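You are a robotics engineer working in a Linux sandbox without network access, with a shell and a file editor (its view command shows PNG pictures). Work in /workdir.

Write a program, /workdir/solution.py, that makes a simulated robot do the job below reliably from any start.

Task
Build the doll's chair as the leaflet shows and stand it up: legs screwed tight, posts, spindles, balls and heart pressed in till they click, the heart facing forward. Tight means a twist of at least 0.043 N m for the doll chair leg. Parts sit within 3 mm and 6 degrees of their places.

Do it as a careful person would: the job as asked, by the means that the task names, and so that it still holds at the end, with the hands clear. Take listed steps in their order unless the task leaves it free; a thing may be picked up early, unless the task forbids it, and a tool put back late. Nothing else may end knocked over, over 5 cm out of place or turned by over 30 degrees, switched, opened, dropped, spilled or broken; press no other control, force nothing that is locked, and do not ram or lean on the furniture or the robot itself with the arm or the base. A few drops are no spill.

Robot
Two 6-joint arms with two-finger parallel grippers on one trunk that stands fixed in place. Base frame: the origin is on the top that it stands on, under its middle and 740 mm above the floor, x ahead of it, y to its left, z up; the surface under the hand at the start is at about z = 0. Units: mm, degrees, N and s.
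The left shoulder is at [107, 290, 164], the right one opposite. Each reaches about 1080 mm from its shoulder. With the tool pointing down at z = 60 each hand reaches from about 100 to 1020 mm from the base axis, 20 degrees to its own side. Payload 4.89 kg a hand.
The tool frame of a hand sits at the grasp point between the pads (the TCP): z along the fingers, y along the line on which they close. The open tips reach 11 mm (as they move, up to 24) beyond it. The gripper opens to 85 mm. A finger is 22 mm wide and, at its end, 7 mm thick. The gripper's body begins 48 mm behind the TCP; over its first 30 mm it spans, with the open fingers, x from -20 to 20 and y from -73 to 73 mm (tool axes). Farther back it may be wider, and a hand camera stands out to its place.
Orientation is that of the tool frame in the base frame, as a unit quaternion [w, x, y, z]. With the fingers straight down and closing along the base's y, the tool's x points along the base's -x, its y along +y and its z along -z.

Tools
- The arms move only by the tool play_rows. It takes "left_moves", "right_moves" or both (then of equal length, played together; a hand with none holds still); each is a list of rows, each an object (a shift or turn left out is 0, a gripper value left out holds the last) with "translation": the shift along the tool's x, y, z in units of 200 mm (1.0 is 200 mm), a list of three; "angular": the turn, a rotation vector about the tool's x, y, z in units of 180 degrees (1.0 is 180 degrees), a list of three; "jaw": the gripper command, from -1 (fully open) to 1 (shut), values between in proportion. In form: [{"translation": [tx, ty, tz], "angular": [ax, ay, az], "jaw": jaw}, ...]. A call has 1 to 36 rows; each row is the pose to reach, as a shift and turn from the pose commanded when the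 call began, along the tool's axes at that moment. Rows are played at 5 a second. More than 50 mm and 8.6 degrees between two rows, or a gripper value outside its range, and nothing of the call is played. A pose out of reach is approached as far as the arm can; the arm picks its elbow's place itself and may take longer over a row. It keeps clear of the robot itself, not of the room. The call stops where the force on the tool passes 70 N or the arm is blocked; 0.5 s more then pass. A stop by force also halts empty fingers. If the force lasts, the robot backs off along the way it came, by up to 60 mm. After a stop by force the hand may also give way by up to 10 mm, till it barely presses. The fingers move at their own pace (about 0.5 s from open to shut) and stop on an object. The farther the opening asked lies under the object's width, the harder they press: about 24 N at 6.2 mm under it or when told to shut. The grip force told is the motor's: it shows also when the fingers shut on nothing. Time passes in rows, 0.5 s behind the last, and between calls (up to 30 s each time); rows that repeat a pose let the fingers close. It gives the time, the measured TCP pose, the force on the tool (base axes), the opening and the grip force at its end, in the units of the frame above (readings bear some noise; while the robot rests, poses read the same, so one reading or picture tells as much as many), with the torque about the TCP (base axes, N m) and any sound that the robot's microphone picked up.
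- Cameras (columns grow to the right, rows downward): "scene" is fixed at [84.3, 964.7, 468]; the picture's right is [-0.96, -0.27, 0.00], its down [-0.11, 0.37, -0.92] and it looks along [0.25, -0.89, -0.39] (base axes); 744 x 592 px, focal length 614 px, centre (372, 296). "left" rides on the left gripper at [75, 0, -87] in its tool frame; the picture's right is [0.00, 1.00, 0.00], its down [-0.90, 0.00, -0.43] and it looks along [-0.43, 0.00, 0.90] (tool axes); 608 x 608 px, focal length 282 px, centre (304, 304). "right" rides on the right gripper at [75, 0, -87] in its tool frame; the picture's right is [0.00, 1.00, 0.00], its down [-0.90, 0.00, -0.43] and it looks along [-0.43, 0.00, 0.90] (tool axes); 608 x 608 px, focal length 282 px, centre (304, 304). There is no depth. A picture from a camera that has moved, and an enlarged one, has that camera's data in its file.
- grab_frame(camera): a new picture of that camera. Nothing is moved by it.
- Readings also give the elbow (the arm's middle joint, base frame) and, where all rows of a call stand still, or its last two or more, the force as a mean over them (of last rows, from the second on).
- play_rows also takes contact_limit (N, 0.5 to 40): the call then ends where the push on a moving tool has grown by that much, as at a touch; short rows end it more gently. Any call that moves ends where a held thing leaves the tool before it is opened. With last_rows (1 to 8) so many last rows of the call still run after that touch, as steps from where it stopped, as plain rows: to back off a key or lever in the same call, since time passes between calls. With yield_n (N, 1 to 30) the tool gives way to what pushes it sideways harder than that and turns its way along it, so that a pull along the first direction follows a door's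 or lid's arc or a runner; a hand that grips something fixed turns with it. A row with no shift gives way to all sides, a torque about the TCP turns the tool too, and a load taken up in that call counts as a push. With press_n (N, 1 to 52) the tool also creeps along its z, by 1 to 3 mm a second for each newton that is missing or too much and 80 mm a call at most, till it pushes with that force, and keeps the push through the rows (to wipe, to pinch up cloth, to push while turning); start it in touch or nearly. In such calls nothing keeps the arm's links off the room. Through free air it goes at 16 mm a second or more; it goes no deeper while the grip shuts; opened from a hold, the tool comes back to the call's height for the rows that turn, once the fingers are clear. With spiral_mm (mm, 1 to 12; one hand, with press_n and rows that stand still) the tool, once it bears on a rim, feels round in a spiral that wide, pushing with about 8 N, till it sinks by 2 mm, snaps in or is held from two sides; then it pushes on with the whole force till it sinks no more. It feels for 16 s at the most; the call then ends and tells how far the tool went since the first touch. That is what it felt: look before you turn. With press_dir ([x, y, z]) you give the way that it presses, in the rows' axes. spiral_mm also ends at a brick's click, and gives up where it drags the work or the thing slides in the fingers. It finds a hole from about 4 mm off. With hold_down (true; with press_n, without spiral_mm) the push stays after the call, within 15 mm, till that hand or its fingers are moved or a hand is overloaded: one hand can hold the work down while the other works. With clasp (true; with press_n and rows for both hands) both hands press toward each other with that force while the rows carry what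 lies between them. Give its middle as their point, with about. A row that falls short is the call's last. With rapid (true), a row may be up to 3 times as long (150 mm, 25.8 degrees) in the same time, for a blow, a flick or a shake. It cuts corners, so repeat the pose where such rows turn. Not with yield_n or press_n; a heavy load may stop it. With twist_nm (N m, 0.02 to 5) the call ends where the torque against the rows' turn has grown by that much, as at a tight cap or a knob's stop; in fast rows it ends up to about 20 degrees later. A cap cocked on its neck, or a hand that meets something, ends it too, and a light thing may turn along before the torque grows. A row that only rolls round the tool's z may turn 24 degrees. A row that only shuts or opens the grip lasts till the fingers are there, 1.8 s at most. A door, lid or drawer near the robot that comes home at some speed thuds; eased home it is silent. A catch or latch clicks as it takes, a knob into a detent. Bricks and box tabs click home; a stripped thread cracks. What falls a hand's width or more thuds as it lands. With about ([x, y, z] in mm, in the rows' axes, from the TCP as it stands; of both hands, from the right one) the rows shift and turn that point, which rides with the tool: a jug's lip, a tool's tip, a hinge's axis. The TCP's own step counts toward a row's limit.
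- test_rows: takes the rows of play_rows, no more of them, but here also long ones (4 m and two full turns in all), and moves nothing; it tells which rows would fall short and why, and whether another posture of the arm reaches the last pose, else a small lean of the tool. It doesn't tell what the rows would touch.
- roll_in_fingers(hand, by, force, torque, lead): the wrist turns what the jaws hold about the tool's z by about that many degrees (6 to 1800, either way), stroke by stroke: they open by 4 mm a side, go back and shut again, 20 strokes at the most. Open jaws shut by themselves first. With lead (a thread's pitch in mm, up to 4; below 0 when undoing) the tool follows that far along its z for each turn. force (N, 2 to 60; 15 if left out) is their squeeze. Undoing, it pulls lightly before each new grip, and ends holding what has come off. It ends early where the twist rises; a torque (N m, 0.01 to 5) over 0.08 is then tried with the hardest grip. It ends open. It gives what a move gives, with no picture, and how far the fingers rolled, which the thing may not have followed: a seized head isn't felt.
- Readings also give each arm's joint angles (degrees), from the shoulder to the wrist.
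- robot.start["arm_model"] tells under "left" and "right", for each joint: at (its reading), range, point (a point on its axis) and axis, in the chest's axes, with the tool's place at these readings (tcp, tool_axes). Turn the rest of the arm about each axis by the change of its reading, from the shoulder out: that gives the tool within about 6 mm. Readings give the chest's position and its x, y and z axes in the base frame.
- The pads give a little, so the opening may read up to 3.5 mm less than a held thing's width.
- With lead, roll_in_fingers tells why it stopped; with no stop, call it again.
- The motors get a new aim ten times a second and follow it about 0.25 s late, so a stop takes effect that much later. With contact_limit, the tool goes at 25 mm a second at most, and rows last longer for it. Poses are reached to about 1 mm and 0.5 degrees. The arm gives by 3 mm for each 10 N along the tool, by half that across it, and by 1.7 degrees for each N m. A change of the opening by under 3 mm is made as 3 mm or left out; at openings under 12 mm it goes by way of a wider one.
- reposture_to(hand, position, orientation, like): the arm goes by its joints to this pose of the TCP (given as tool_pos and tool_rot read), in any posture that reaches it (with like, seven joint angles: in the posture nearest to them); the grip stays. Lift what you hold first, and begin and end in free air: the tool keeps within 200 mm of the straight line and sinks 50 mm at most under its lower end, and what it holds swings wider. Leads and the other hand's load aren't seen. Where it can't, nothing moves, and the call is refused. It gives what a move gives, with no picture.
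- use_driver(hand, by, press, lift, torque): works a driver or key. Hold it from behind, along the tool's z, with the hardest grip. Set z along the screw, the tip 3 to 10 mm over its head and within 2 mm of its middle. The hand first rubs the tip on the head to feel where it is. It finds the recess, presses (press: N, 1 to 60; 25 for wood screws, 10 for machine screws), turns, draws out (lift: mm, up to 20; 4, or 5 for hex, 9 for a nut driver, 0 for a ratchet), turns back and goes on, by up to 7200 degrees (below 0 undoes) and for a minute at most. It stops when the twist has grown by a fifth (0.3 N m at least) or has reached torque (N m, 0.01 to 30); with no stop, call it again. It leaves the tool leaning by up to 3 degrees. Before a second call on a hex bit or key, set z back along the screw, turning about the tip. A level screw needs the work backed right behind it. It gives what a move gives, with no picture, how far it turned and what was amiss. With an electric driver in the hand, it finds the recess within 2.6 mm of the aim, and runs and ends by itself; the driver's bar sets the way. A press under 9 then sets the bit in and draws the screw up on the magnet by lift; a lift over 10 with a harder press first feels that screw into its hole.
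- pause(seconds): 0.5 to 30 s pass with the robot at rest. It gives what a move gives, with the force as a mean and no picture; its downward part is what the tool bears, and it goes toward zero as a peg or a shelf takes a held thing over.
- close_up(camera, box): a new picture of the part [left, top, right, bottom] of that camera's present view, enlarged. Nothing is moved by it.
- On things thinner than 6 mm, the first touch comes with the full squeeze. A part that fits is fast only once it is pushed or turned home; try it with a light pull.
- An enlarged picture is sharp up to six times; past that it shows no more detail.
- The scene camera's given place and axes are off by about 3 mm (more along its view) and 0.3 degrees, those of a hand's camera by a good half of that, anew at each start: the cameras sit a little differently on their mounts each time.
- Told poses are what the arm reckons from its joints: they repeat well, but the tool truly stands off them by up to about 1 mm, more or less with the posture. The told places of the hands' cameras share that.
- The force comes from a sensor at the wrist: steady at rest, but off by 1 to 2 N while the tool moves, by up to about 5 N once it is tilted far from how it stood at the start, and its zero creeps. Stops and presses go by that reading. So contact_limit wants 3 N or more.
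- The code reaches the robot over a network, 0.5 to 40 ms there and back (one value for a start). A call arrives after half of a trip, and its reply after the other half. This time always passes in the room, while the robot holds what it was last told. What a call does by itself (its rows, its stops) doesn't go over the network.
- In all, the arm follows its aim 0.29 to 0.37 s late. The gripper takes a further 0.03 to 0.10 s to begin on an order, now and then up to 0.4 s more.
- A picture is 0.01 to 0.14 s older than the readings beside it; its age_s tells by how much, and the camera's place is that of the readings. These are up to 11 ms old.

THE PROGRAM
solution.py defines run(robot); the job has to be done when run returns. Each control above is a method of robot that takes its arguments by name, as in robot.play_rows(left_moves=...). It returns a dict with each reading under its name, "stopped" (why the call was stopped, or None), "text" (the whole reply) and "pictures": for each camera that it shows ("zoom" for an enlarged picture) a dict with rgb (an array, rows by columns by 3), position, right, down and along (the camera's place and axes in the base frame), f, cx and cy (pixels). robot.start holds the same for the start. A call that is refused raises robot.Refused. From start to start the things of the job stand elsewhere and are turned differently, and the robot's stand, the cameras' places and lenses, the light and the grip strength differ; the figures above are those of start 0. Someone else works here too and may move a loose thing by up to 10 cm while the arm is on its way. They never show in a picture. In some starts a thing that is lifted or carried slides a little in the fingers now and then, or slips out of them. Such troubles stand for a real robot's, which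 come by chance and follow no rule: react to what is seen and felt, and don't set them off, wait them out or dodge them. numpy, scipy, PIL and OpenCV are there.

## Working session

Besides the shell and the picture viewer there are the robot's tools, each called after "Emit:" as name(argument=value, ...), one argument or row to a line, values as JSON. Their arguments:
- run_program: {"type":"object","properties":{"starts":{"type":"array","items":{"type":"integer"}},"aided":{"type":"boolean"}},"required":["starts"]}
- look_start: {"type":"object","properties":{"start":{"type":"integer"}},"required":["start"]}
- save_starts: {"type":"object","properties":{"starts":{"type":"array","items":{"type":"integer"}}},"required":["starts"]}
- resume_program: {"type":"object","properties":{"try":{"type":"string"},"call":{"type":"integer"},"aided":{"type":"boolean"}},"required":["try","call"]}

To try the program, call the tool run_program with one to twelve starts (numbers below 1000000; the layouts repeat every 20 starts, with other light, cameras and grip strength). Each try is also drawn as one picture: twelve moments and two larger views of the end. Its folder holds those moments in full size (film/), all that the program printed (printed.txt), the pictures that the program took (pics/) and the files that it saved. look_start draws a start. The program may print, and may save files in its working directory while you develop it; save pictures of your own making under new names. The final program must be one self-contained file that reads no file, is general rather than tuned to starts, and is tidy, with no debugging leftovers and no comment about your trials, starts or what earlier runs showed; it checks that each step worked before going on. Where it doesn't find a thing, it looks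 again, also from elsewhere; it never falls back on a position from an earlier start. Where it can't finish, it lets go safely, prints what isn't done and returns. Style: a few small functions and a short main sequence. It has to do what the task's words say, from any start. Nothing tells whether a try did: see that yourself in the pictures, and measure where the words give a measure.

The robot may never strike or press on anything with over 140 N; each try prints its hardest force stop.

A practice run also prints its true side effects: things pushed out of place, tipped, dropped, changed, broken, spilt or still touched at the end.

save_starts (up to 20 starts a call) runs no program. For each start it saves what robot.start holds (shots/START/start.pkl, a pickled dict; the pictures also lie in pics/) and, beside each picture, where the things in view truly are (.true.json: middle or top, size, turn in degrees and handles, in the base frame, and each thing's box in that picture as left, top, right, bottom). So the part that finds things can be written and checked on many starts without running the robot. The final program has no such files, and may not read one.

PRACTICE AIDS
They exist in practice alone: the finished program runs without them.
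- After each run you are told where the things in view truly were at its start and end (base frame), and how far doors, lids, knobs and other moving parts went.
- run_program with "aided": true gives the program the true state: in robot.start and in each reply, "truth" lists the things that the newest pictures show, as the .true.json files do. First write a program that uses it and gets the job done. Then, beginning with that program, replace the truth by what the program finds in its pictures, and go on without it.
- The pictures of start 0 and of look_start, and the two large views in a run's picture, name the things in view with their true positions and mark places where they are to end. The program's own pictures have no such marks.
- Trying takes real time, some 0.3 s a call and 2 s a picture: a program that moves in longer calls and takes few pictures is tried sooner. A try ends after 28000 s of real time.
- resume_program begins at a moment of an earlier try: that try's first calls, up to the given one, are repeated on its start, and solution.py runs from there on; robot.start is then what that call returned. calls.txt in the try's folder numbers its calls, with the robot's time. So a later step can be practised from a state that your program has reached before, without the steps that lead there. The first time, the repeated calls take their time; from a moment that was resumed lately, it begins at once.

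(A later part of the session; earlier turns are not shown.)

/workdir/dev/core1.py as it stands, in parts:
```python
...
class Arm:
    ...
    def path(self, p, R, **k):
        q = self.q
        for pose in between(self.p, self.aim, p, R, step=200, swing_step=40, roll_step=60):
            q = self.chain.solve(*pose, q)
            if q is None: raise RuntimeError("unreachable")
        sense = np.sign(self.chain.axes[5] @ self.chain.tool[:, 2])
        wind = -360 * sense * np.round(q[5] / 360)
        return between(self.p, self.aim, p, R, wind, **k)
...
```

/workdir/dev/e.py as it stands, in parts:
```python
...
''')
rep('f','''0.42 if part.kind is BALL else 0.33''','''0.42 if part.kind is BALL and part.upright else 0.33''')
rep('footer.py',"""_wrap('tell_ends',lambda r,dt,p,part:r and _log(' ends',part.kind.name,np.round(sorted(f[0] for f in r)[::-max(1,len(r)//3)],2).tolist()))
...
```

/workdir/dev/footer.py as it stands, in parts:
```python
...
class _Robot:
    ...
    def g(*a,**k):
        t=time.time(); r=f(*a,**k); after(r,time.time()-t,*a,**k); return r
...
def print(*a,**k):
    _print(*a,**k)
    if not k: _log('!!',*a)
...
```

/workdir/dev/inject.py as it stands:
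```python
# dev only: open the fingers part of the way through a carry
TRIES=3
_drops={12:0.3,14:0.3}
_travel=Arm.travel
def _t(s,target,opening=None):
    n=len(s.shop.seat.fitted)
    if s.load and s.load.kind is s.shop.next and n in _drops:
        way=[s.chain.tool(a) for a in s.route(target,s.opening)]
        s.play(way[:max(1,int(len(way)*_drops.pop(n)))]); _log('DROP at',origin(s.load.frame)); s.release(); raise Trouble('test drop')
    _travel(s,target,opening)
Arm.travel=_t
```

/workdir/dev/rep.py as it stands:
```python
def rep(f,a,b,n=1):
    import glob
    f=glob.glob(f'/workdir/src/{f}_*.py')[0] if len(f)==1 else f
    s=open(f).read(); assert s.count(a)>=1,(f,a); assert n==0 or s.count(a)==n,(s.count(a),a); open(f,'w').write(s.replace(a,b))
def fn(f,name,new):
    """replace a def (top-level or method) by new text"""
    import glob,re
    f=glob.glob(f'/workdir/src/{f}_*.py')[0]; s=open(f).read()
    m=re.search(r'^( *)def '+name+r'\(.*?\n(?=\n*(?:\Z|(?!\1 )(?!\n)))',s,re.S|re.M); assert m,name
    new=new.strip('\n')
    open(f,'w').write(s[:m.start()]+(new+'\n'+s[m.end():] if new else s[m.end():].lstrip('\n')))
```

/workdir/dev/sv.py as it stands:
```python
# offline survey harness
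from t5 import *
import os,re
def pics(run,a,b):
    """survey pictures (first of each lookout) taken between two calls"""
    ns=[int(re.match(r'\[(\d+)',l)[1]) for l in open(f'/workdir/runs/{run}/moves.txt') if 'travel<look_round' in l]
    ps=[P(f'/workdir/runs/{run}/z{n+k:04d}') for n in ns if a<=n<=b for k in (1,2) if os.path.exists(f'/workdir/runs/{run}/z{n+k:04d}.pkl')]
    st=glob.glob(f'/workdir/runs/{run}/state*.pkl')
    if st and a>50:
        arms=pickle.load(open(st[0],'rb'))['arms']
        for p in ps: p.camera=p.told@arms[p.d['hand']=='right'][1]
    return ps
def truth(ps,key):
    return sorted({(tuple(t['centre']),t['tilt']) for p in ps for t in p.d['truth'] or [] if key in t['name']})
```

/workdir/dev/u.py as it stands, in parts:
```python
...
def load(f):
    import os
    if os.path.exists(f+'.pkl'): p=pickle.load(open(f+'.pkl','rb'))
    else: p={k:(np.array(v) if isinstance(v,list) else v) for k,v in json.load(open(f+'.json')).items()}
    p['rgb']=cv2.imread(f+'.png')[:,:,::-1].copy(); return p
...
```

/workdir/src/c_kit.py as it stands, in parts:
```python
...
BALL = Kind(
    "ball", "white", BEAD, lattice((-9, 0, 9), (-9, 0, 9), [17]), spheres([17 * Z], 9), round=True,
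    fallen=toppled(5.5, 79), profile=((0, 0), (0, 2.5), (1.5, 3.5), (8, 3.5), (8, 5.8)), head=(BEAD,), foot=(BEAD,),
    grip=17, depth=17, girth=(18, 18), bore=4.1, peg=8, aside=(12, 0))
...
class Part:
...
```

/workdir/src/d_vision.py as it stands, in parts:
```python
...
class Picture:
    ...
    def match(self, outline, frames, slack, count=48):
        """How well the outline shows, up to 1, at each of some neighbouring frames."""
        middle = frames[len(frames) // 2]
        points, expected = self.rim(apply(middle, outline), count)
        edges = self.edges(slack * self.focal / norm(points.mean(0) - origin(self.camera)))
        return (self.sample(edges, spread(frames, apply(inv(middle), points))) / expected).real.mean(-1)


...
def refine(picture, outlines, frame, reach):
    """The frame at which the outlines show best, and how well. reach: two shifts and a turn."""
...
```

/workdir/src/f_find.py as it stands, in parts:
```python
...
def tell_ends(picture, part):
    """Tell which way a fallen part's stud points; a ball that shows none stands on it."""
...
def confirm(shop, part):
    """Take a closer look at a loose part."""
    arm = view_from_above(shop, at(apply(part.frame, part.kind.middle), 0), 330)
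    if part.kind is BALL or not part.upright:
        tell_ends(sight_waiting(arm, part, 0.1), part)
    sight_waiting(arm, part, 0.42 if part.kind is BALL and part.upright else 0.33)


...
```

```bash
cd /workdir; dev/sh 039_start77
```

```text
[2|939] D12 [9|952] DROP at [453.8 5.1 99.1]
[10|952] ['release', '_t'] ['heard: thud']
[10|953] !! Trouble: test drop.
[41|1024] sight confirm r ball s=0.28 d=[ 7.4 -8.2 0. ] at [ 477.4 -340.2 0. ] err=[ 78.4 -344.2 6. ] tilt=73
[42|1024] sight confirm r ball NONE s=0.31 d=[-1.2 0.2 -6.2] at [ 478.6 -364.6 5.5] err=[ 79.1 -355.9 1. ] tilt=73
[44|1028] sight confirm r ball s=0.26 d=[-1.9 4.2 0. ] at [ 424.1 -325.8 0. ] err=[ 25.1 -329.8 6. ] tilt=73
[45|1028] sight confirm r ball NONE s=0.18 d=[-0.5 -1.1 -2.4] at [ 437. -336.3 5.5] err=[ 27.7 -332.8 1. ] tilt=73
[47|1031] sight confirm r ball NONE s=0.10 d=[11. 8.1 0. ] at [ 387. -387.9 0. ] err=[ -12. -391.9 6. ] tilt=73
[50|1039] sight confirm l ball s=0.27 d=[-3.8 -4.7 0. ] at [110.2 463.3 0. ] err=[-91.8 94.3 0. ] tilt=0
[51|1039] sight confirm l ball NONE s=0.27 d=[0. 0.7 0. ] at [ 96.4 452.7 5.5] err=[-97. 93.2 -5. ] tilt=0
[53|1045] sight confirm l ball NONE s=0.06 d=[ 4.6 -10.8 0. ] at [472.6 701.2 0. ] err=[270.6 332.2 0. ] tilt=0
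[55|1051] sight confirm l ball s=0.32 d=[-1.5 -7. 0. ] at [596.5 607. 0. ] err=[394.5 238. 0. ] tilt=0
[56|1051] sight confirm l ball s=0.36 d=[-0.2 -0.2 -1. ] at [577. 601.8 5.5] err=[387. 237.2 -5. ] tilt=0
[56|1051] lying ball [577. 601.8 5.5] [0.92, 0.34, 0.19] err=[387. 237.2 -5. ] tilt=0
[58|1057] survey 112s 324 seat [322 14]; leg [195 259]; spin [ 394 -164]; knob [456 271]; ball [202 369]; ball [577 602]; hear [369 176]
[61|1068] sight take r ball NONE s=0.04 d=[-8.7 4.6 0. ] at [202.8 359.1 0. ] err=[-60.2 -81.9 5. ] tilt=79
[61|1068] !! Trouble: the ball is not where it was.
[88|1130] sight confirm l ball s=0.39 d=[-0.2 2.6 0. ] at [259.8 438.6 0. ] err=[-3.2 -2.4 5. ] tilt=79
[89|1130] sight confirm l ball s=0.45 d=[0. 0.3 0.1] at [274.2 447.7 5.5] err=[ 0.3 -0. -0. ] tilt=79
[89|1130] lying ball [274.2 447.7 5.5] [-0.83, -0.52, 0.19] err=[ 0.3 -0. -0. ] tilt=79
[92|1140] sight confirm r ball s=0.30 d=[ 8.1 -10.7 0. ] at [ 478.1 -340.7 0. ] err=[ 79.1 -344.7 6. ] tilt=73
[93|1140] sight confirm r ball NONE s=0.29 d=[-0.9 -0.9 -4.5] at [ 471.5 -363.6 5.5] err=[ 77.3 -355.8 1. ] tilt=73
[95|1143] sight confirm r ball s=0.23 d=[ 7.4 -10.8 0. ] at [ 433.4 -340.8 0. ] err=[ 34.4 -344.8 6. ] tilt=73
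[96|1143] sight confirm r ball NONE s=0.24 d=[-1.7 -4.1 -8.7] at [ 458.6 -336. 5.5] err=[ 46.9 -340.9 1. ] tilt=73
[99|1152] sight confirm l ball s=0.31 d=[-2.6 -5.1 0. ] at [109.4 462.9 0. ] err=[-153.6 21.9 5. ] tilt=79
[100|1152] sight confirm l ball NONE s=0.32 d=[-0.7 -0.6 -3.4] at [ 97.8 479.9 5.5] err=[-158.1 28.3 -0. ] tilt=79
[102|1158] sight confirm l ball s=0.23 d=[ 4.2 -5.1 0. ] at [644.2 188.9 0. ] err=[245.2 184.9 6. ] tilt=73
[103|1158] sight confirm l ball s=0.35 d=[0. 0. 0.] at [629.6 193.4 5.5] err=[243.2 187.7 1. ] tilt=73
[103|1158] lying ball [629.6 193.4 5.5] [0.97, -0.14, 0.19] err=[243.2 187.7 1. ] tilt=73
[105|1163] survey 111s 334 seat [322 14]; leg [195 259]; spin [ 394 -164]; knob [456 271]; ball [274 448]; ball [630 193]; hear [369 176]
[105|1163] grip 0s right ball [274.2 447.7 5.5] lean 60
[109|1183] sight take r ball s=0.43 d=[-0. 0.4 -0. ] at [274.4 447.4 5.5] err=[ 0.6 -0.4 -0. ] tilt=79
[116|1199] sight load r ball s=0.31 d=[-4.2 -0.5 -0. ] at [246.5 8.8 317.9] err=[-1.5 -3.1 -1.1] tilt=7
[121|1208] sight line_up r seat s=0.88 d=[2.7 0.5 0. ] at [323.4 16.4 109. ] err=[2.4 2.4 0. ] dyaw=0.9 tilt=0
[122|1208] sight load r ball s=0.32 d=[ 5.8 -0.1 0. ] at [250.6 15. 276. ] err=[ 2.6 1. -0. ] tilt=7
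[140|1235] D13 [140|1235] !! Trouble: no hand can get at a ball.
[168|1301] sight confirm r ball s=0.28 d=[-1.9 5. 0. ] at [ 468.1 -325. 0. ] err=[ 69.1 -329. 6. ] tilt=73
[169|1301] sight confirm r ball NONE s=0.25 d=[0. 0.1 0. ] at [ 468.2 -324.8 0. ] err=[ 69.2 -328.8 6. ] tilt=73
[171|1304] sight confirm r ball s=0.27 d=[ 7.5 -11.5 0. ] at [ 433.5 -341.5 0. ] err=[ 34.5 -345.5 6. ] tilt=73
[172|1304] sight confirm r ball NONE s=0.27 d=[-1.3 -4. -6.7] at [ 457.7 -335.7 5.5] err=[ 46. -340.6 1. ] tilt=73
[174|1307] sight confirm r ball s=0.17 d=[10.4 11.2 0. ] at [ 388.4 -384.8 0. ] err=[ -10.6 -388.8 6. ] tilt=73
[175|1307] sight confirm r ball NONE s=0.15 d=[0.2 2. 0.9] at [ 403.9 -387.5 5.5] err=[ -7.8 -390.6 1. ] tilt=73
[178|1316] sight confirm l ball s=0.29 d=[-2.9 -5.1 0. ] at [109.1 462.9 0. ] err=[-289.9 458.9 6. ] tilt=73
[179|1316] sight confirm l ball NONE s=0.32 d=[-0.7 -0.4 -3.4] at [ 97.7 480. 5.5] err=[-294.2 465.4 1. ] tilt=73
[182|1325] sight confirm r ball s=0.18 d=[12.2 9.7 0. ] at [550.2 31.7 0. ] err=[151.2 27.7 6. ] tilt=73
[183|1325] sight confirm r ball NONE s=0.25 d=[-0.6 -0.4 -3. ] at [569.5 35.6 5.5] err=[158.2 28.1 1. ] tilt=73
[185|1328] sight confirm r ball s=0.25 d=[-0.8 -1.2 0. ] at [537.2 -13.2 0. ] err=[138.2 -17.2 6. ] tilt=73
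[186|1328] sight confirm r ball NONE s=0.26 d=[0. 0. 0.1] at [550.6 -22.9 5.5] err=[141.3 -19.4 1. ] tilt=73
[188|1331] sight confirm r ball NONE s=0.07 d=[ -1.6 -10.4 0. ] at [634.4 225.6 0. ] err=[235.4 221.6 6. ] tilt=73
[190|1335] sight confirm r ball s=0.22 d=[ 0.2 -4.2 1.2] at [343.9 17.4 123.5] err=[-67. 18.1 119. ] tilt=73
[191|1335] sight confirm r ball NONE s=0.23 d=[-0. -0.1 -0. ] at [339.9 35.7 123.5] err=[-67.9 22.4 119. ] tilt=73
[193|1338] sight confirm r ball s=0.14 d=[-0.4 -3.4 -2.1] at [340.7 98.9 123.5] err=[-46. 98.3 119. ] tilt=73
[194|1338] sight confirm r ball NONE s=0.13 d=[ 0.4 -7.5 1.8] at [359.3 87. 123.5] err=[-36.6 95.4 119. ] tilt=73
[196|1342] sight confirm r ball s=0.16 d=[ 1.2 -3. 6.1] at [155.2 193.7 25.5] err=[-251.4 199.9 21. ] tilt=73
[197|1342] sight confirm r ball NONE s=0.14 d=[-0.1 4.3 -0.7] at [161.9 202.5 25.5] err=[-249.9 197.9 21. ] tilt=73
[199|1345] sight confirm r ball s=0.14 d=[-1.2 -1.3 -6.2] at [205.6 191. 25.5] err=[-180.6 187. 21. ] tilt=73
[200|1345] sight confirm r ball NONE s=0.12 d=[-0.1 -0.1 -0.4] at [222. 205.8 25.5] err=[-174.7 189.2 21. ] tilt=73
[202|1350] sight confirm r ball s=0.12 d=[-1.9 -2.3 -9.6] at [ 443.3 -127. 25.5] err=[ 46.7 -118.4 21. ] tilt=73
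[203|1350] sight confirm r ball NONE s=0.12 d=[0. 1.3 0. ] at [ 432.2 -116.6 25.5] err=[ 43.7 -113.3 21. ] tilt=73
[205|1353] sight confirm r ball NONE s=0.08 d=[0.6 6.3 3.3] at [428.5 -91.6 25.5] err=[ 35.2 -84.2 21. ] tilt=73
[207|1369] sight confirm r ball s=0.31 d=[0.3 7.5 1.5] at [121.3 461.5 5.5] err=[-289.6 462.2 1. ] tilt=73
[208|1369] sight confirm r ball s=0.36 d=[-0.1 -0.8 -0.7] at [122.3 462. 5.5] err=[-288.5 462.6 1. ] tilt=73
[208|1369] lying ball [122.3 462. 5.5] [-0.91, 0.36, 0.19] err=[-288.5 462.6 1. ] tilt=73
[210|1373] survey 141s 361 seat [323 15]; leg [195 259]; spin [ 394 -164]; knob [456 271]; ball [122 462]; hear [369 176]
[210|1373] !! Trouble: no hand can get at a ball.
[238|1437] sight confirm r ball s=0.26 d=[-5.1 0.7 0. ] at [ 464.9 -329.3 0. ] err=[ 65.9 -333.3 6. ] tilt=73
[239|1437] sight confirm r ball NONE s=0.24 d=[-0.1 -2.6 -0.4] at [ 479.2 -332.3 5.5] err=[ 67.9 -332.8 1. ] tilt=73
[241|1440] sight confirm r ball s=0.12 d=[11.1 10.2 0. ] at [ 387.1 -385.8 0. ] err=[ -11.9 -389.8 6. ] tilt=73
[242|1440] sight confirm r ball NONE s=0.17 d=[ 0.1 -6.6 0.6] at [ 404.1 -376.4 5.5] err=[ -7.7 -381.3 1. ] tilt=73
[245|1449] sight confirm l ball s=0.33 d=[-2.7 -7.1 0. ] at [109.3 462.9 0. ] err=[-289.7 458.9 6. ] tilt=73
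[246|1449] sight confirm l ball NONE s=0.30 d=[0.2 0. 0.9] at [ 93.7 470.2 5.5] err=[-293.3 461.8 1. ] tilt=73
[249|1458] sight confirm r ball s=0.30 d=[-10.8 -10.5 0. ] at [ 415.2 -340.5 0. ] err=[ 16.2 -344.5 6. ] tilt=73
[250|1458] sight confirm r ball NONE s=0.32 d=[ 0.4 -0.8 2. ] at [ 431.2 -342.8 5.5] err=[ 19.4 -345.9 1. ] tilt=73
[252|1463] sight confirm r ball s=0.14 d=[-1.6 8.4 0. ] at [634.4 202.4 0. ] err=[235.4 198.4 6. ] tilt=73
[253|1463] sight confirm r ball NONE s=0.19 d=[-10.7 11.8 0. ] at [623.7 214.2 0. ] err=[224.7 210.2 6. ] tilt=73
[255|1466] sight confirm r ball s=0.18 d=[11.2 2. 0. ] at [549.2 32. 0. ] err=[150.2 28. 6. ] tilt=73
[256|1466] sight confirm r ball NONE s=0.27 d=[0. 0.2 0. ] at [551.9 45.9 5.5] err=[151.6 29.2 1. ] tilt=73
[258|1469] sight confirm r ball s=0.21 d=[-0.7 -1. 0. ] at [537.3 -13. 0. ] err=[138.3 -17. 6. ] tilt=73
[259|1469] sight confirm r ball NONE s=0.26 d=[ 0.2 -0.5 1.1] at [532. -27.5 5.5] err=[136.9 -19.4 1. ] tilt=73
[261|1474] sight confirm r ball s=0.19 d=[ 0.1 -2.9 0.7] at [343.5 15.9 123.5] err=[-67.4 16.6 119. ] tilt=73
[262|1474] sight confirm r ball NONE s=0.23 d=[ 0.1 -0.6 0.3] at [340.6 12.4 123.5] err=[-68. 16.9 119. ] tilt=73
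[264|1477] sight confirm r ball s=0.11 d=[-0.5 -0.3 -2.4] at [427.3 32. 123.5] err=[ 20.6 38.2 119. ] tilt=73
[265|1477] sight confirm r ball NONE s=0.19 d=[-1.7 4. -8.9] at [395.7 57.2 123.5] err=[ 8.9 49.4 119. ] tilt=73
[267|1482] sight confirm r ball s=0.17 d=[ 0.6 -1.1 3.1] at [155.6 190.1 25.5] err=[-251. 196.4 21. ] tilt=73
[268|1482] sight confirm r ball NONE s=0.15 d=[-0. -0.4 -0. ] at [161.3 204.8 25.5] err=[-250.2 198.4 21. ] tilt=73
[270|1485] sight confirm r ball NONE s=0.09 d=[ -1.9 -11.5 -9.6] at [157.4 207.2 25.5] err=[-253.5 207.9 21. ] tilt=73
[272|1490] sight confirm r ball NONE s=0.09 d=[-0.5 -4.7 -2.7] at [ 447. -118.5 25.5] err=[ 50.4 -109.9 21. ] tilt=73
[274|1493] sight confirm r ball s=0.26 d=[0.9 0.6 4.8] at [355.7 -82.3 25.5] err=[-56. -85. 21.] tilt=73
[275|1493] sight confirm r ball NONE s=0.32 d=[0.1 1.2 0.5] at [328.3 -69.3 25.5] err=[-61.2 -81.8 21. ] tilt=73
[277|1509] sight confirm r ball s=0.32 d=[ 1.2 -11.9 6.1] at [ 479.9 -350.7 5.5] err=[ 86.7 -343.2 1. ] tilt=73
[278|1509] sight confirm r ball NONE s=0.28 d=[-1.6 0.5 -8.2] at [ 509.4 -346.5 5.5] err=[ 98.8 -345.2 1. ] tilt=73
[280|1512] sight confirm r ball s=0.11 d=[-1.4 -5.6 -7.4] at [ 379. -424.8 5.5] err=[ -17.6 -416.3 1. ] tilt=73
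[281|1512] sight confirm r ball NONE s=0.14 d=[ 2. 1.3 10.2] at [ 374.8 -405.1 5.5] err=[ -11.5 -411. 1. ] tilt=73
[284|1521] sight confirm l ball s=0.29 d=[-0.7 8.1 -3.7] at [121.3 455.1 5.5] err=[-287.8 458.9 1. ] tilt=73
[285|1521] sight confirm l ball NONE s=0.27 d=[0.3 0.7 1.4] at [ 99.2 452.3 5.5] err=[-292.4 458.7 1. ] tilt=73
[288|1530] sight confirm r ball s=0.19 d=[1. 3.5 5. ] at [645.2 113.3 5.5] err=[233.5 110.6 1. ] tilt=73
[289|1530] sight confirm r ball NONE s=0.17 d=[0.1 0.2 0. ] at [627.8 113.3 0. ] err=[228.8 109.3 6. ] tilt=73
[291|1533] sight confirm r ball s=0.24 d=[ 1. -2. 5.1] at [630.6 192. 5.5] err=[244.3 188. 1. ] tilt=73
[292|1533] sight confirm r ball NONE s=0.30 d=[ 0. -0.2 0. ] at [630.7 194.1 5.5] err=[244.4 188.3 1. ] tilt=73
[321|1601] sight confirm l ball s=0.24 d=[-2.1 4.8 0. ] at [ 467.9 -323.2 0. ] err=[ 68.9 -327.2 6. ] tilt=73
[322|1601] sight confirm l ball NONE s=0.27 d=[-0.9 -1.6 -4.7] at [ 449.4 -334.3 5.5] err=[ 62.1 -333.1 1. ] tilt=73
[325|1612] sight confirm r ball s=0.11 d=[8.2 9.6 0. ] at [ 384.2 -388.4 0. ] err=[ -14.8 -392.4 6. ] tilt=73
[326|1612] sight confirm r ball NONE s=0.09 d=[0.6 3.8 3.3] at [ 370.9 -389.2 5.5] err=[ -16.1 -388.8 1. ] tilt=73
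[328|1615] sight confirm r ball s=0.30 d=[-10.9 -8.4 0. ] at [ 415.1 -340.4 0. ] err=[ 16.1 -344.4 6. ] tilt=73
[329|1615] sight confirm r ball NONE s=0.30 d=[ 0.4 -0.9 2.1] at [ 430.9 -342.2 5.5] err=[ 19.2 -345.3 1. ] tilt=73
[331|1620] sight confirm r ball s=0.20 d=[11.6 2. 0. ] at [549.6 32. 0. ] err=[150.6 28. 6. ] tilt=73
[332|1620] sight confirm r ball NONE s=0.22 d=[-0.2 0.6 -0.8] at [554.7 46.3 5.5] err=[153.5 29.8 1. ] tilt=73
[334|1625] sight confirm r ball s=0.31 d=[-9.4 1.2 0. ] at [102.6 471.2 0. ] err=[-137.4 468.2 -258. ] tilt=0
[335|1625] sight confirm r ball s=0.35 d=[ 0.1 -0.5 0.7] at [116.7 468.3 5.5] err=[-294.6 467.8 1. ] tilt=73
[335|1625] lying ball [116.7 468.3 5.5] [-0.94, 0.27, 0.19] err=[-294.6 467.8 1. ] tilt=73
[337|1629] survey 248s 390 seat [323 15]; leg [198 261]; spin [ 394 -164]; knob [454 271]; ball [117 468]; hear [369 176]
[337|1629] !! Trouble: no hand can get at a ball.
[337|1629] !! Stopped: 3 tries in a row failed. Not done: ball, heart.
```

```bash
cd /workdir/dev && cat > t23.py <<'EOF'
from sv import *
run='039_start77'
for n in range(11,62):
    f=f'/workdir/runs/{run}/z{n:04d}.pkl'
    if os.path.exists(f): print(n,[t['centre'] for t in pickle.load(open(f,'rb'))['truth'] or [] if 'ball' in t['name'] and t['centre'][1]>200],end=' ')
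print()
ims=[]
for run,ns in (('039_start77',(41,50,55,88,102,207,249,274,277,291,334)),('038_start77',(431,490,541,572,50))):
  for n in ns:
    p=P(f'/workdir/runs/{run}/z{n:04d}'); p.camera,o,f,reach,r=pickle.load(open(f'/workdir/runs/{run}/o{n:04d}.pkl','rb'))
    part=Part(BALL,r[0]); tell_ends(p,part); g=part.frame[None]
    a=np.mean([p.match(side,g,.5,12) for side in BALL.sides]); b=refine(p,BALL.head,g[0],(2,2,0))[1]
    print(n,part.upright,np.array([a,b]))
    ims.append(cv2.resize((p.rgb[:,:,::-1]*1.7).clip(0,255).astype(np.uint8),(200,200)))
cv2.imwrite('m.jpg',np.vstack([np.hstack(ims[:8]),np.hstack(ims[8:])]))
EOF
python3 t23.py; ./mv 039_start77 57 61 | cut -c1-150; ./mv 039_start77 106 140 | sed -E 's/T=\[[^]]*\] //; s/q6=[^ ]* //' | cut -c1-170
```

```text
12 [[202.0, 369.0, 13.0]] 13 [[202.0, 369.0, 13.0]] 15 [[202.0, 369.0, 13.0]] 16 [[202.0, 369.0, 13.0]] 18 [[202.0, 369.0, 13.0]] 19 [[202.0, 369.0, 13.0]] 21 [[202.0, 369.0, 13.0]] 22 [[202.0, 369.0, 13.0]] 25 [[202.0, 369.0, 13.0]] 26 [[202.0, 369.0, 13.0]] 28 [[202.0, 369.0, 13.0]] 29 [[202.0, 369.0, 13.0]] 31 [[202.0, 369.0, 13.0]] 32 [[202.0, 369.0, 13.0]] 34 [[202.0, 369.0, 13.0]] 35 [[202.0, 369.0, 13.0]] 37 [[202.0, 369.0, 13.0]] 38 [[202.0, 369.0, 13.0]] 41 [[202.0, 369.0, 13.0]] 42 [[202.0, 369.0, 13.0]] 44 [[202.0, 369.0, 13.0]] 45 [[202.0, 369.0, 13.0]] 47 [[202.0, 369.0, 13.0]] 50 [[202.0, 369.0, 13.0]] 51 [[202.0, 369.0, 13.0]] 53 [[202.0, 369.0, 13.0]] 55 [[202.0, 369.0, 13.0]] 56 [[202.0, 369.0, 13.0]] 58 [[202.0, 369.0, 13.0]] 61 [[263.0, 441.0, 8.0]] 
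41 False [0.31 0.24]
50 False [0.23 0.29]
55 False [0.25 0.31]
88 False [0.28 0.51]
102 False [0.07 0.35]
207 False [0.14 0.32]
249 False [0.43 0.31]
274 False [0.23 0.32]
277 False [0.32 0.3 ]
291 False [0.07 0.31]
334 False [0.27 0.35]
431 False [0.43 0.53]
490 False [0.3  0.54]
541 False [0.3 0.6]
572 False [0.24 0.57]
50 True [-0.09  0.72]
[57|1056.7] l travel<_t p=[395.0,219.1,328.9] q6=70.9 F=[0.7,-0.4,-0.7] T=[0.08,0.12,-0.01] w=43.5 g=0.0 
[59|1061.5] l travel<_t p=[-13.0,258.0,486.3] q6=112.6 F=[0.9,-1.0,-0.9] T=[0.16,0.14,-0.01] w=43.5 g=0.0 
[60|1068.0] r travel<_t p=[198.8,368.0,91.2] q6=-49.6 F=[0.0,-0.2,-0.5] T=[0.03,0.01,0.0] w=31.6 g=0.0 
[106|1167.3] l travel<_t p=[-13.5,258.2,487.0] F=[0.2,-1.3,-0.5] w=43.5 g=0.1 
[107|1177.6] r travel<_t p=[51.1,-126.7,503.0] F=[0.1,0.0,-1.3] w=31.6 g=0.0 
[108|1183.0] r travel<_t p=[235.1,424.9,80.5] F=[0.7,-0.1,-1.3] w=31.6 g=0.1 
[110|1186.2] r take<pick {6} p=[255.3,435.4,40.1] F=[-0.2,-0.1,-1.3] w=31.6 g=0.0 
[111|1188.5] r touch<take {3} p=[255.2,435.3,25.4] F=[0.2,0.1,-0.9] w=31.6 g=0.1 STOP
[112|1189.8] r take<pick p=[255.7,435.4,27.1] F=[-0.1,0.2,-1.0] w=31.6 g=0.0 
[113|1190.8] r grasp<take p=[255.7,435.4,27.0] F=[0.2,0.4,-1.4] w=17.3 g=35.2 
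[114|1192.2] r pick<begin p=[255.4,435.1,52.1] F=[0.1,0.3,-1.0] w=17.3 g=35.2 held err=[-0.3 -0.7 0.1] dyaw=0.0 tilt=83
[115|1199.0] r travel<_t p=[238.8,0.4,344.1] F=[-0.6,0.6,-0.8] w=17.3 g=35.0 held err=[ 0.9 0.5 -1.1] dyaw=0.0 tilt=7
[117|1200.3] r feel_length<line_up p=[239.4,1.2,334.6] F=[-0.7,0.9,-0.8] w=17.3 g=35.0 held err=[-1.9 -3.3 -1.6] dyaw=0.0 tilt=7
[118|1205.7] r touch<feel_length {3} p=[239.1,0.9,291.3] F=[-0.3,0.4,0.1] w=17.3 g=34.7 STOP held err=[-1.2 -2.6 -0.9] dyaw=0.0 tilt=7
[119|1206.5] r feel_length<line_up p=[239.1,1.0,296.4] F=[-0.3,0.2,-0.8] w=17.3 g=34.8 held err=[-1.2 -2.5 0.1] dyaw=0.0 tilt=7
[120|1208.2] r ease<line_up {6} p=[239.1,2.1,301.3] F=[0.1,0.6,-0.5] w=17.3 g=35.2 held err=[-1.2 -3.4 -0. ] dyaw=0.0 tilt=7
[123|1210.5] r ease<feel_in {6} p=[229.9,-9.0,294.1] F=[-0.5,0.7,-0.7] w=17.3 g=34.9 held err=[ 2.4 1.9 -0.2] dyaw=0.0 tilt=7
[124|1211.8] r settle<feel_in p=[228.9,-9.0,293.0] F=[-0.1,0.4,-1.2] w=17.3 g=34.3 held err=[ 2.4 1.9 -0.3] dyaw=0.0 tilt=7
[125|1213.1] r settle<feel_in p=[229.0,-9.1,293.2] F=[-0.2,0.7,-0.9] w=17.3 g=35.2 held err=[ 2.5 1.8 -0.1] dyaw=0.0 tilt=7
[126|1214.4] r settle<feel_in p=[229.3,-9.5,293.8] F=[0.0,0.8,-0.9] w=17.3 g=35.0 held err=[ 1.8 1.4 -0.5] dyaw=0.0 tilt=7
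[127|1216.2] r touch<feel_in {3} p=[229.5,-9.7,287.0] F=[0.0,0.1,-0.2] w=17.3 g=34.5 STOP held err=[ 2. 1.2 -0.3] dyaw=0.0 tilt=7
[128|1217.3] r touch<begin {3} p=[229.2,-9.7,286.7] F=[-0.3,0.4,-0.2] w=17.3 g=34.8 STOP held err=[ 2.7 1.2 -0.6] dyaw=0.0 tilt=7
[129|1218.4] r release<let_go p=[229.2,-9.7,286.7] F=[-0.1,0.5,-0.6] w=27.5 g=0.0 
[130|1219.6] r let_go<begin p=[199.0,-46.1,313.5] F=[-0.3,0.9,-1.1] w=27.5 g=0.0 
[131|1223.4] r travel<_t p=[240.5,4.7,352.5] F=[0.6,0.6,-0.9] w=31.6 g=0.0 
[133|1224.5] r take<regrip p=[238.2,2.3,347.0] F=[0.4,0.5,-1.2] w=31.6 g=0.1 
[134|1228.0] r ease<take {6} p=[239.1,1.7,292.2] F=[0.6,1.0,-0.8] w=31.6 g=0.1 
[135|1229.0] r grasp<take p=[239.1,1.7,292.4] F=[0.6,0.6,-0.5] w=17.3 g=34.9 
[136|1230.0] r regrip<begin p=[240.5,3.6,292.1] F=[-0.1,0.2,-1.0] w=17.3 g=34.8 held err=[ 0.1 1.3 -1.3] dyaw=0.0 tilt=1
[137|1231.5] r press<press_home {12} p=[240.5,3.4,290.6] F=[-1.7,-0.8,10.1] w=17.3 g=34.8 heard: snap held err=[ 0.1 1.2 -1.8] dyaw=0.0 tilt=2
[138|1232.9] r press<fit {1} p=[241.3,3.0,290.8] F=[-0.3,0.3,1.1] w=17.3 g=34.9 held err=[-0.1 1.8 -1.6] dyaw=0.0 tilt=2
[139|1233.9] r release<let_go p=[241.4,3.2,289.8] F=[0.0,0.3,-1.0] w=27.5 g=0.0 
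[140|1235.2] r let_go<fit p=[241.4,3.1,344.6] F=[0.8,0.5,-1.6] w=27.5 g=0.0 
```

View /workdir/dev/m.jpg

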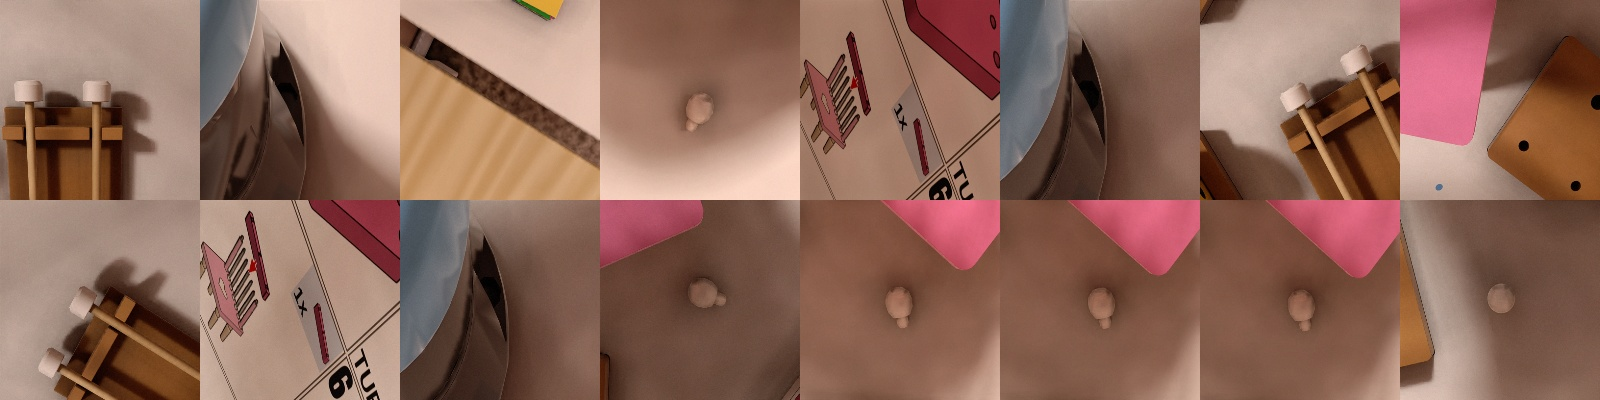

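```bash
cd /workdir/dev && python3 - <<'EOF'
from rep import *
rep('f','''0.42 if part.kind is BALL and part.upright else 0.33''','''0.42 if part.kind is BALL else 0.33''')
EOF
sed -i 's/^_drops=.*/_drops={14:0.3}/; s/^TRIES=.*/TRIES=3/' inject.py && ./mk runs/028_start77/state0518.pkl; sed -i "s/^grep -v 'sight chair/grep -v 'confirm . [a-z]* \\\\(NONE\\\\| s=0.[0-3]\\\\)\\\\|sight chair/" sh; cat sh | head -3 | cut -c1-120
```

```text
1689 solution.py
#!/bin/bash
# short log
grep -v 'confirm . [a-z]* \(NONE\| s=0.[0-3]\)\|sight chair\|heard: snap\|sight \(take\|load\|line_up\|confirm\) . [a-z 
```

Emit:
resume_program(
  try="028_start77",
  call=518,
  aided=true,
)

```text
start 77: the program ran to its end; ended at 1140 s after 116 calls; force stops 0; side effects: none; picture: runs/040_start77/film.png
truly, at the start (base frame, mm): doll chair seat middle [359.0, 68.0, 9.0], turned 92.0 degrees; chair top rail middle [167.0, 38.0, 14.0], turned -155.0 degrees; doll chair leg middle [163.0, 279.0, 65.0], turned -77.0 degrees; doll chair leg middle [176.0, 221.0, 65.0], turned -77.0 degrees; doll chair leg middle [222.0, 293.0, 65.0], turned -77.0 degrees; doll chair leg middle [235.0, 234.0, 65.0], turned -77.0 degrees; chair back post middle [399.0, -113.0, 81.0], turned 114.0 degrees; chair back post middle [436.0, -195.0, 81.0], turned 114.0 degrees; chair spindle middle [417.0, -154.0, 79.0], turned 114.0 degrees; chair spindle middle [344.0, -113.0, 79.0], turned 114.0 degrees; chair spindle middle [363.0, -154.0, 79.0], turned 114.0 degrees; chair spindle middle [381.0, -195.0, 79.0], turned 114.0 degrees; chair spindle middle [399.0, -236.0, 79.0], turned 114.0 degrees; chair ball finial middle [202.0, 369.0, 13.0], turned -97.0 degrees; chair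 ball finial middle [470.0, -7.0, 13.0], turned -52.0 degrees; wooden heart middle [369.0, 176.0, 19.0], turned -157.0 degrees
truly, at the end (base frame, mm): doll chair seat middle [322.0, 14.0, 109.0], turned 49.0 degrees; chair top rail middle [281.0, 51.0, 252.0], turned -131.0 degrees; doll chair leg middle [335.0, 75.0, 55.0], turned -130.0 degrees; doll chair leg middle [322.0, -59.0, 55.0], turned -130.0 degrees; doll chair leg middle [263.0, -8.0, 55.0], turned -115.0 degrees; chair back post middle [239.0, 3.0, 179.0], turned 96.0 degrees; chair back post middle [322.0, 98.0, 179.0], turned 51.0 degrees; chair spindle middle [253.0, 19.0, 177.0], turned 166.0 degrees; chair spindle middle [308.0, 82.0, 177.0], turned -159.0 degrees; chair spindle middle [294.0, 66.0, 177.0], turned -142.0 degrees; chair spindle middle [280.0, 50.0, 177.0], turned -159.0 degrees; chair spindle middle [266.0, 34.0, 177.0], turned -160.0 degrees; chair ball finial middle [322.0, 98.0, 271.0], turned -168.0 degrees; chair ball finial middle [239.0, 3.0, 271.0], turned -110.0 degrees; wooden heart middle [281.0, 51.0, 277.0], turned -131.0 degrees
Trouble: test drop.
The chair is built.
```

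```bash
cd /workdir; dev/sh 040_start77
```

```text
[2|939] D12 [25|976] D13 [48|1013] D14 [56|1032] DROP at [393.2 105.7 140.2]
[57|1032] ['release', '_t'] ['heard: thud']
[57|1033] !! Trouble: test drop.
[85|1090] survey 54s 288 seat [323 15]; leg [197 259]; spin [ 394 -164]; knob [456 271]; hear [394 105]
[85|1090] grip 0s left heart [393.9 105.3 -0. ] lean 12
[109|1132] D15 [112|1134] sight check_chair l top rail s=0.65 d=[-0.9 0. 0. ] at [279.8 50.1 238. ] err=[-1.2 -0.9 0. ] dyaw=-0.1 tilt=0
[113|1134] sight check_chair l ball s=0.48 d=[0.5 0. 0. ] at [239.3 3.8 258. ] err=[0.3 0.8 0. ] tilt=0
[114|1134] sight check_chair l ball s=0.66 d=[0.1 0.1 0. ] at [321.7 98.5 258. ] err=[-0.3 0.5 0. ] tilt=0
[115|1134] sight check_chair l heart s=0.62 d=[ 0.3 -0. 0. ] at [280.6 51. 258. ] err=[-0.4 0. 0. ] dyaw=-0.1 tilt=0
[115|1134] !! The chair is built.
```

```bash
cd /workdir; ls; ls dev src; wc -l src/*; cat dev/inject.py; cat dev/mk
```

```text
__pycache__
dev
pics
runs
shots
solution.py
src
start0
dev:
__pycache__
addearlier.py
aid1.py
core1.py
e.py
footer.py
inject.py
k1.py
layouts.png
layouts.py
lg
lib.py
lib0.py
m.jpg
m2.jpg
mk
mont.py
mv
o1.txt
o2.txt
rep.py
sh
src_026
src_held
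sv.py
t1.py
t10.py
t11.py
t12.py
t13.py
t14.py
t15.py
t16.py
t17.py
t18.py
t19.py
t2.py
t20.py
t21.py
t22.py
t23.py
t3.py
t4.py
t5.py
t6.py
t7.py
t8.py
t9.py
u.py

src:
a_geometry.py
b_kinematics.py
c_kit.py
d_vision.py
e_arm.py
f_find.py
g_steps.py
h_main.py
  100 src/a_geometry.py
   67 src/b_kinematics.py
  148 src/c_kit.py
  236 src/d_vision.py
  278 src/e_arm.py
  258 src/f_find.py
  440 src/g_steps.py
   60 src/h_main.py
 1587 total
# dev only: open the fingers part of the way through a carry
TRIES=3
_drops={14:0.3}
_travel=Arm.travel
def _t(s,target,opening=None):
    n=len(s.shop.seat.fitted)
    if s.load and s.load.kind is s.shop.next and n in _drops:
        way=[s.chain.tool(a) for a in s.route(target,s.opening)]
        s.play(way[:max(1,int(len(way)*_drops.pop(n)))]); _log('DROP at',origin(s.load.frame)); s.release(); raise Trouble('test drop')
    _travel(s,target,opening)
Arm.travel=_t
#!/bin/bash
# mk [final | resume-state-file]
cd /workdir; cat src/*.py > solution.py
if [ "$1" != final ]; then cat dev/footer.py >> solution.py; [ -n "$1" ] && sed -i "s#^RESUME=None#RESUME='/workdir/$1'#" solution.py; fi
python3 -m py_compile solution.py && wc -l solution.py
```

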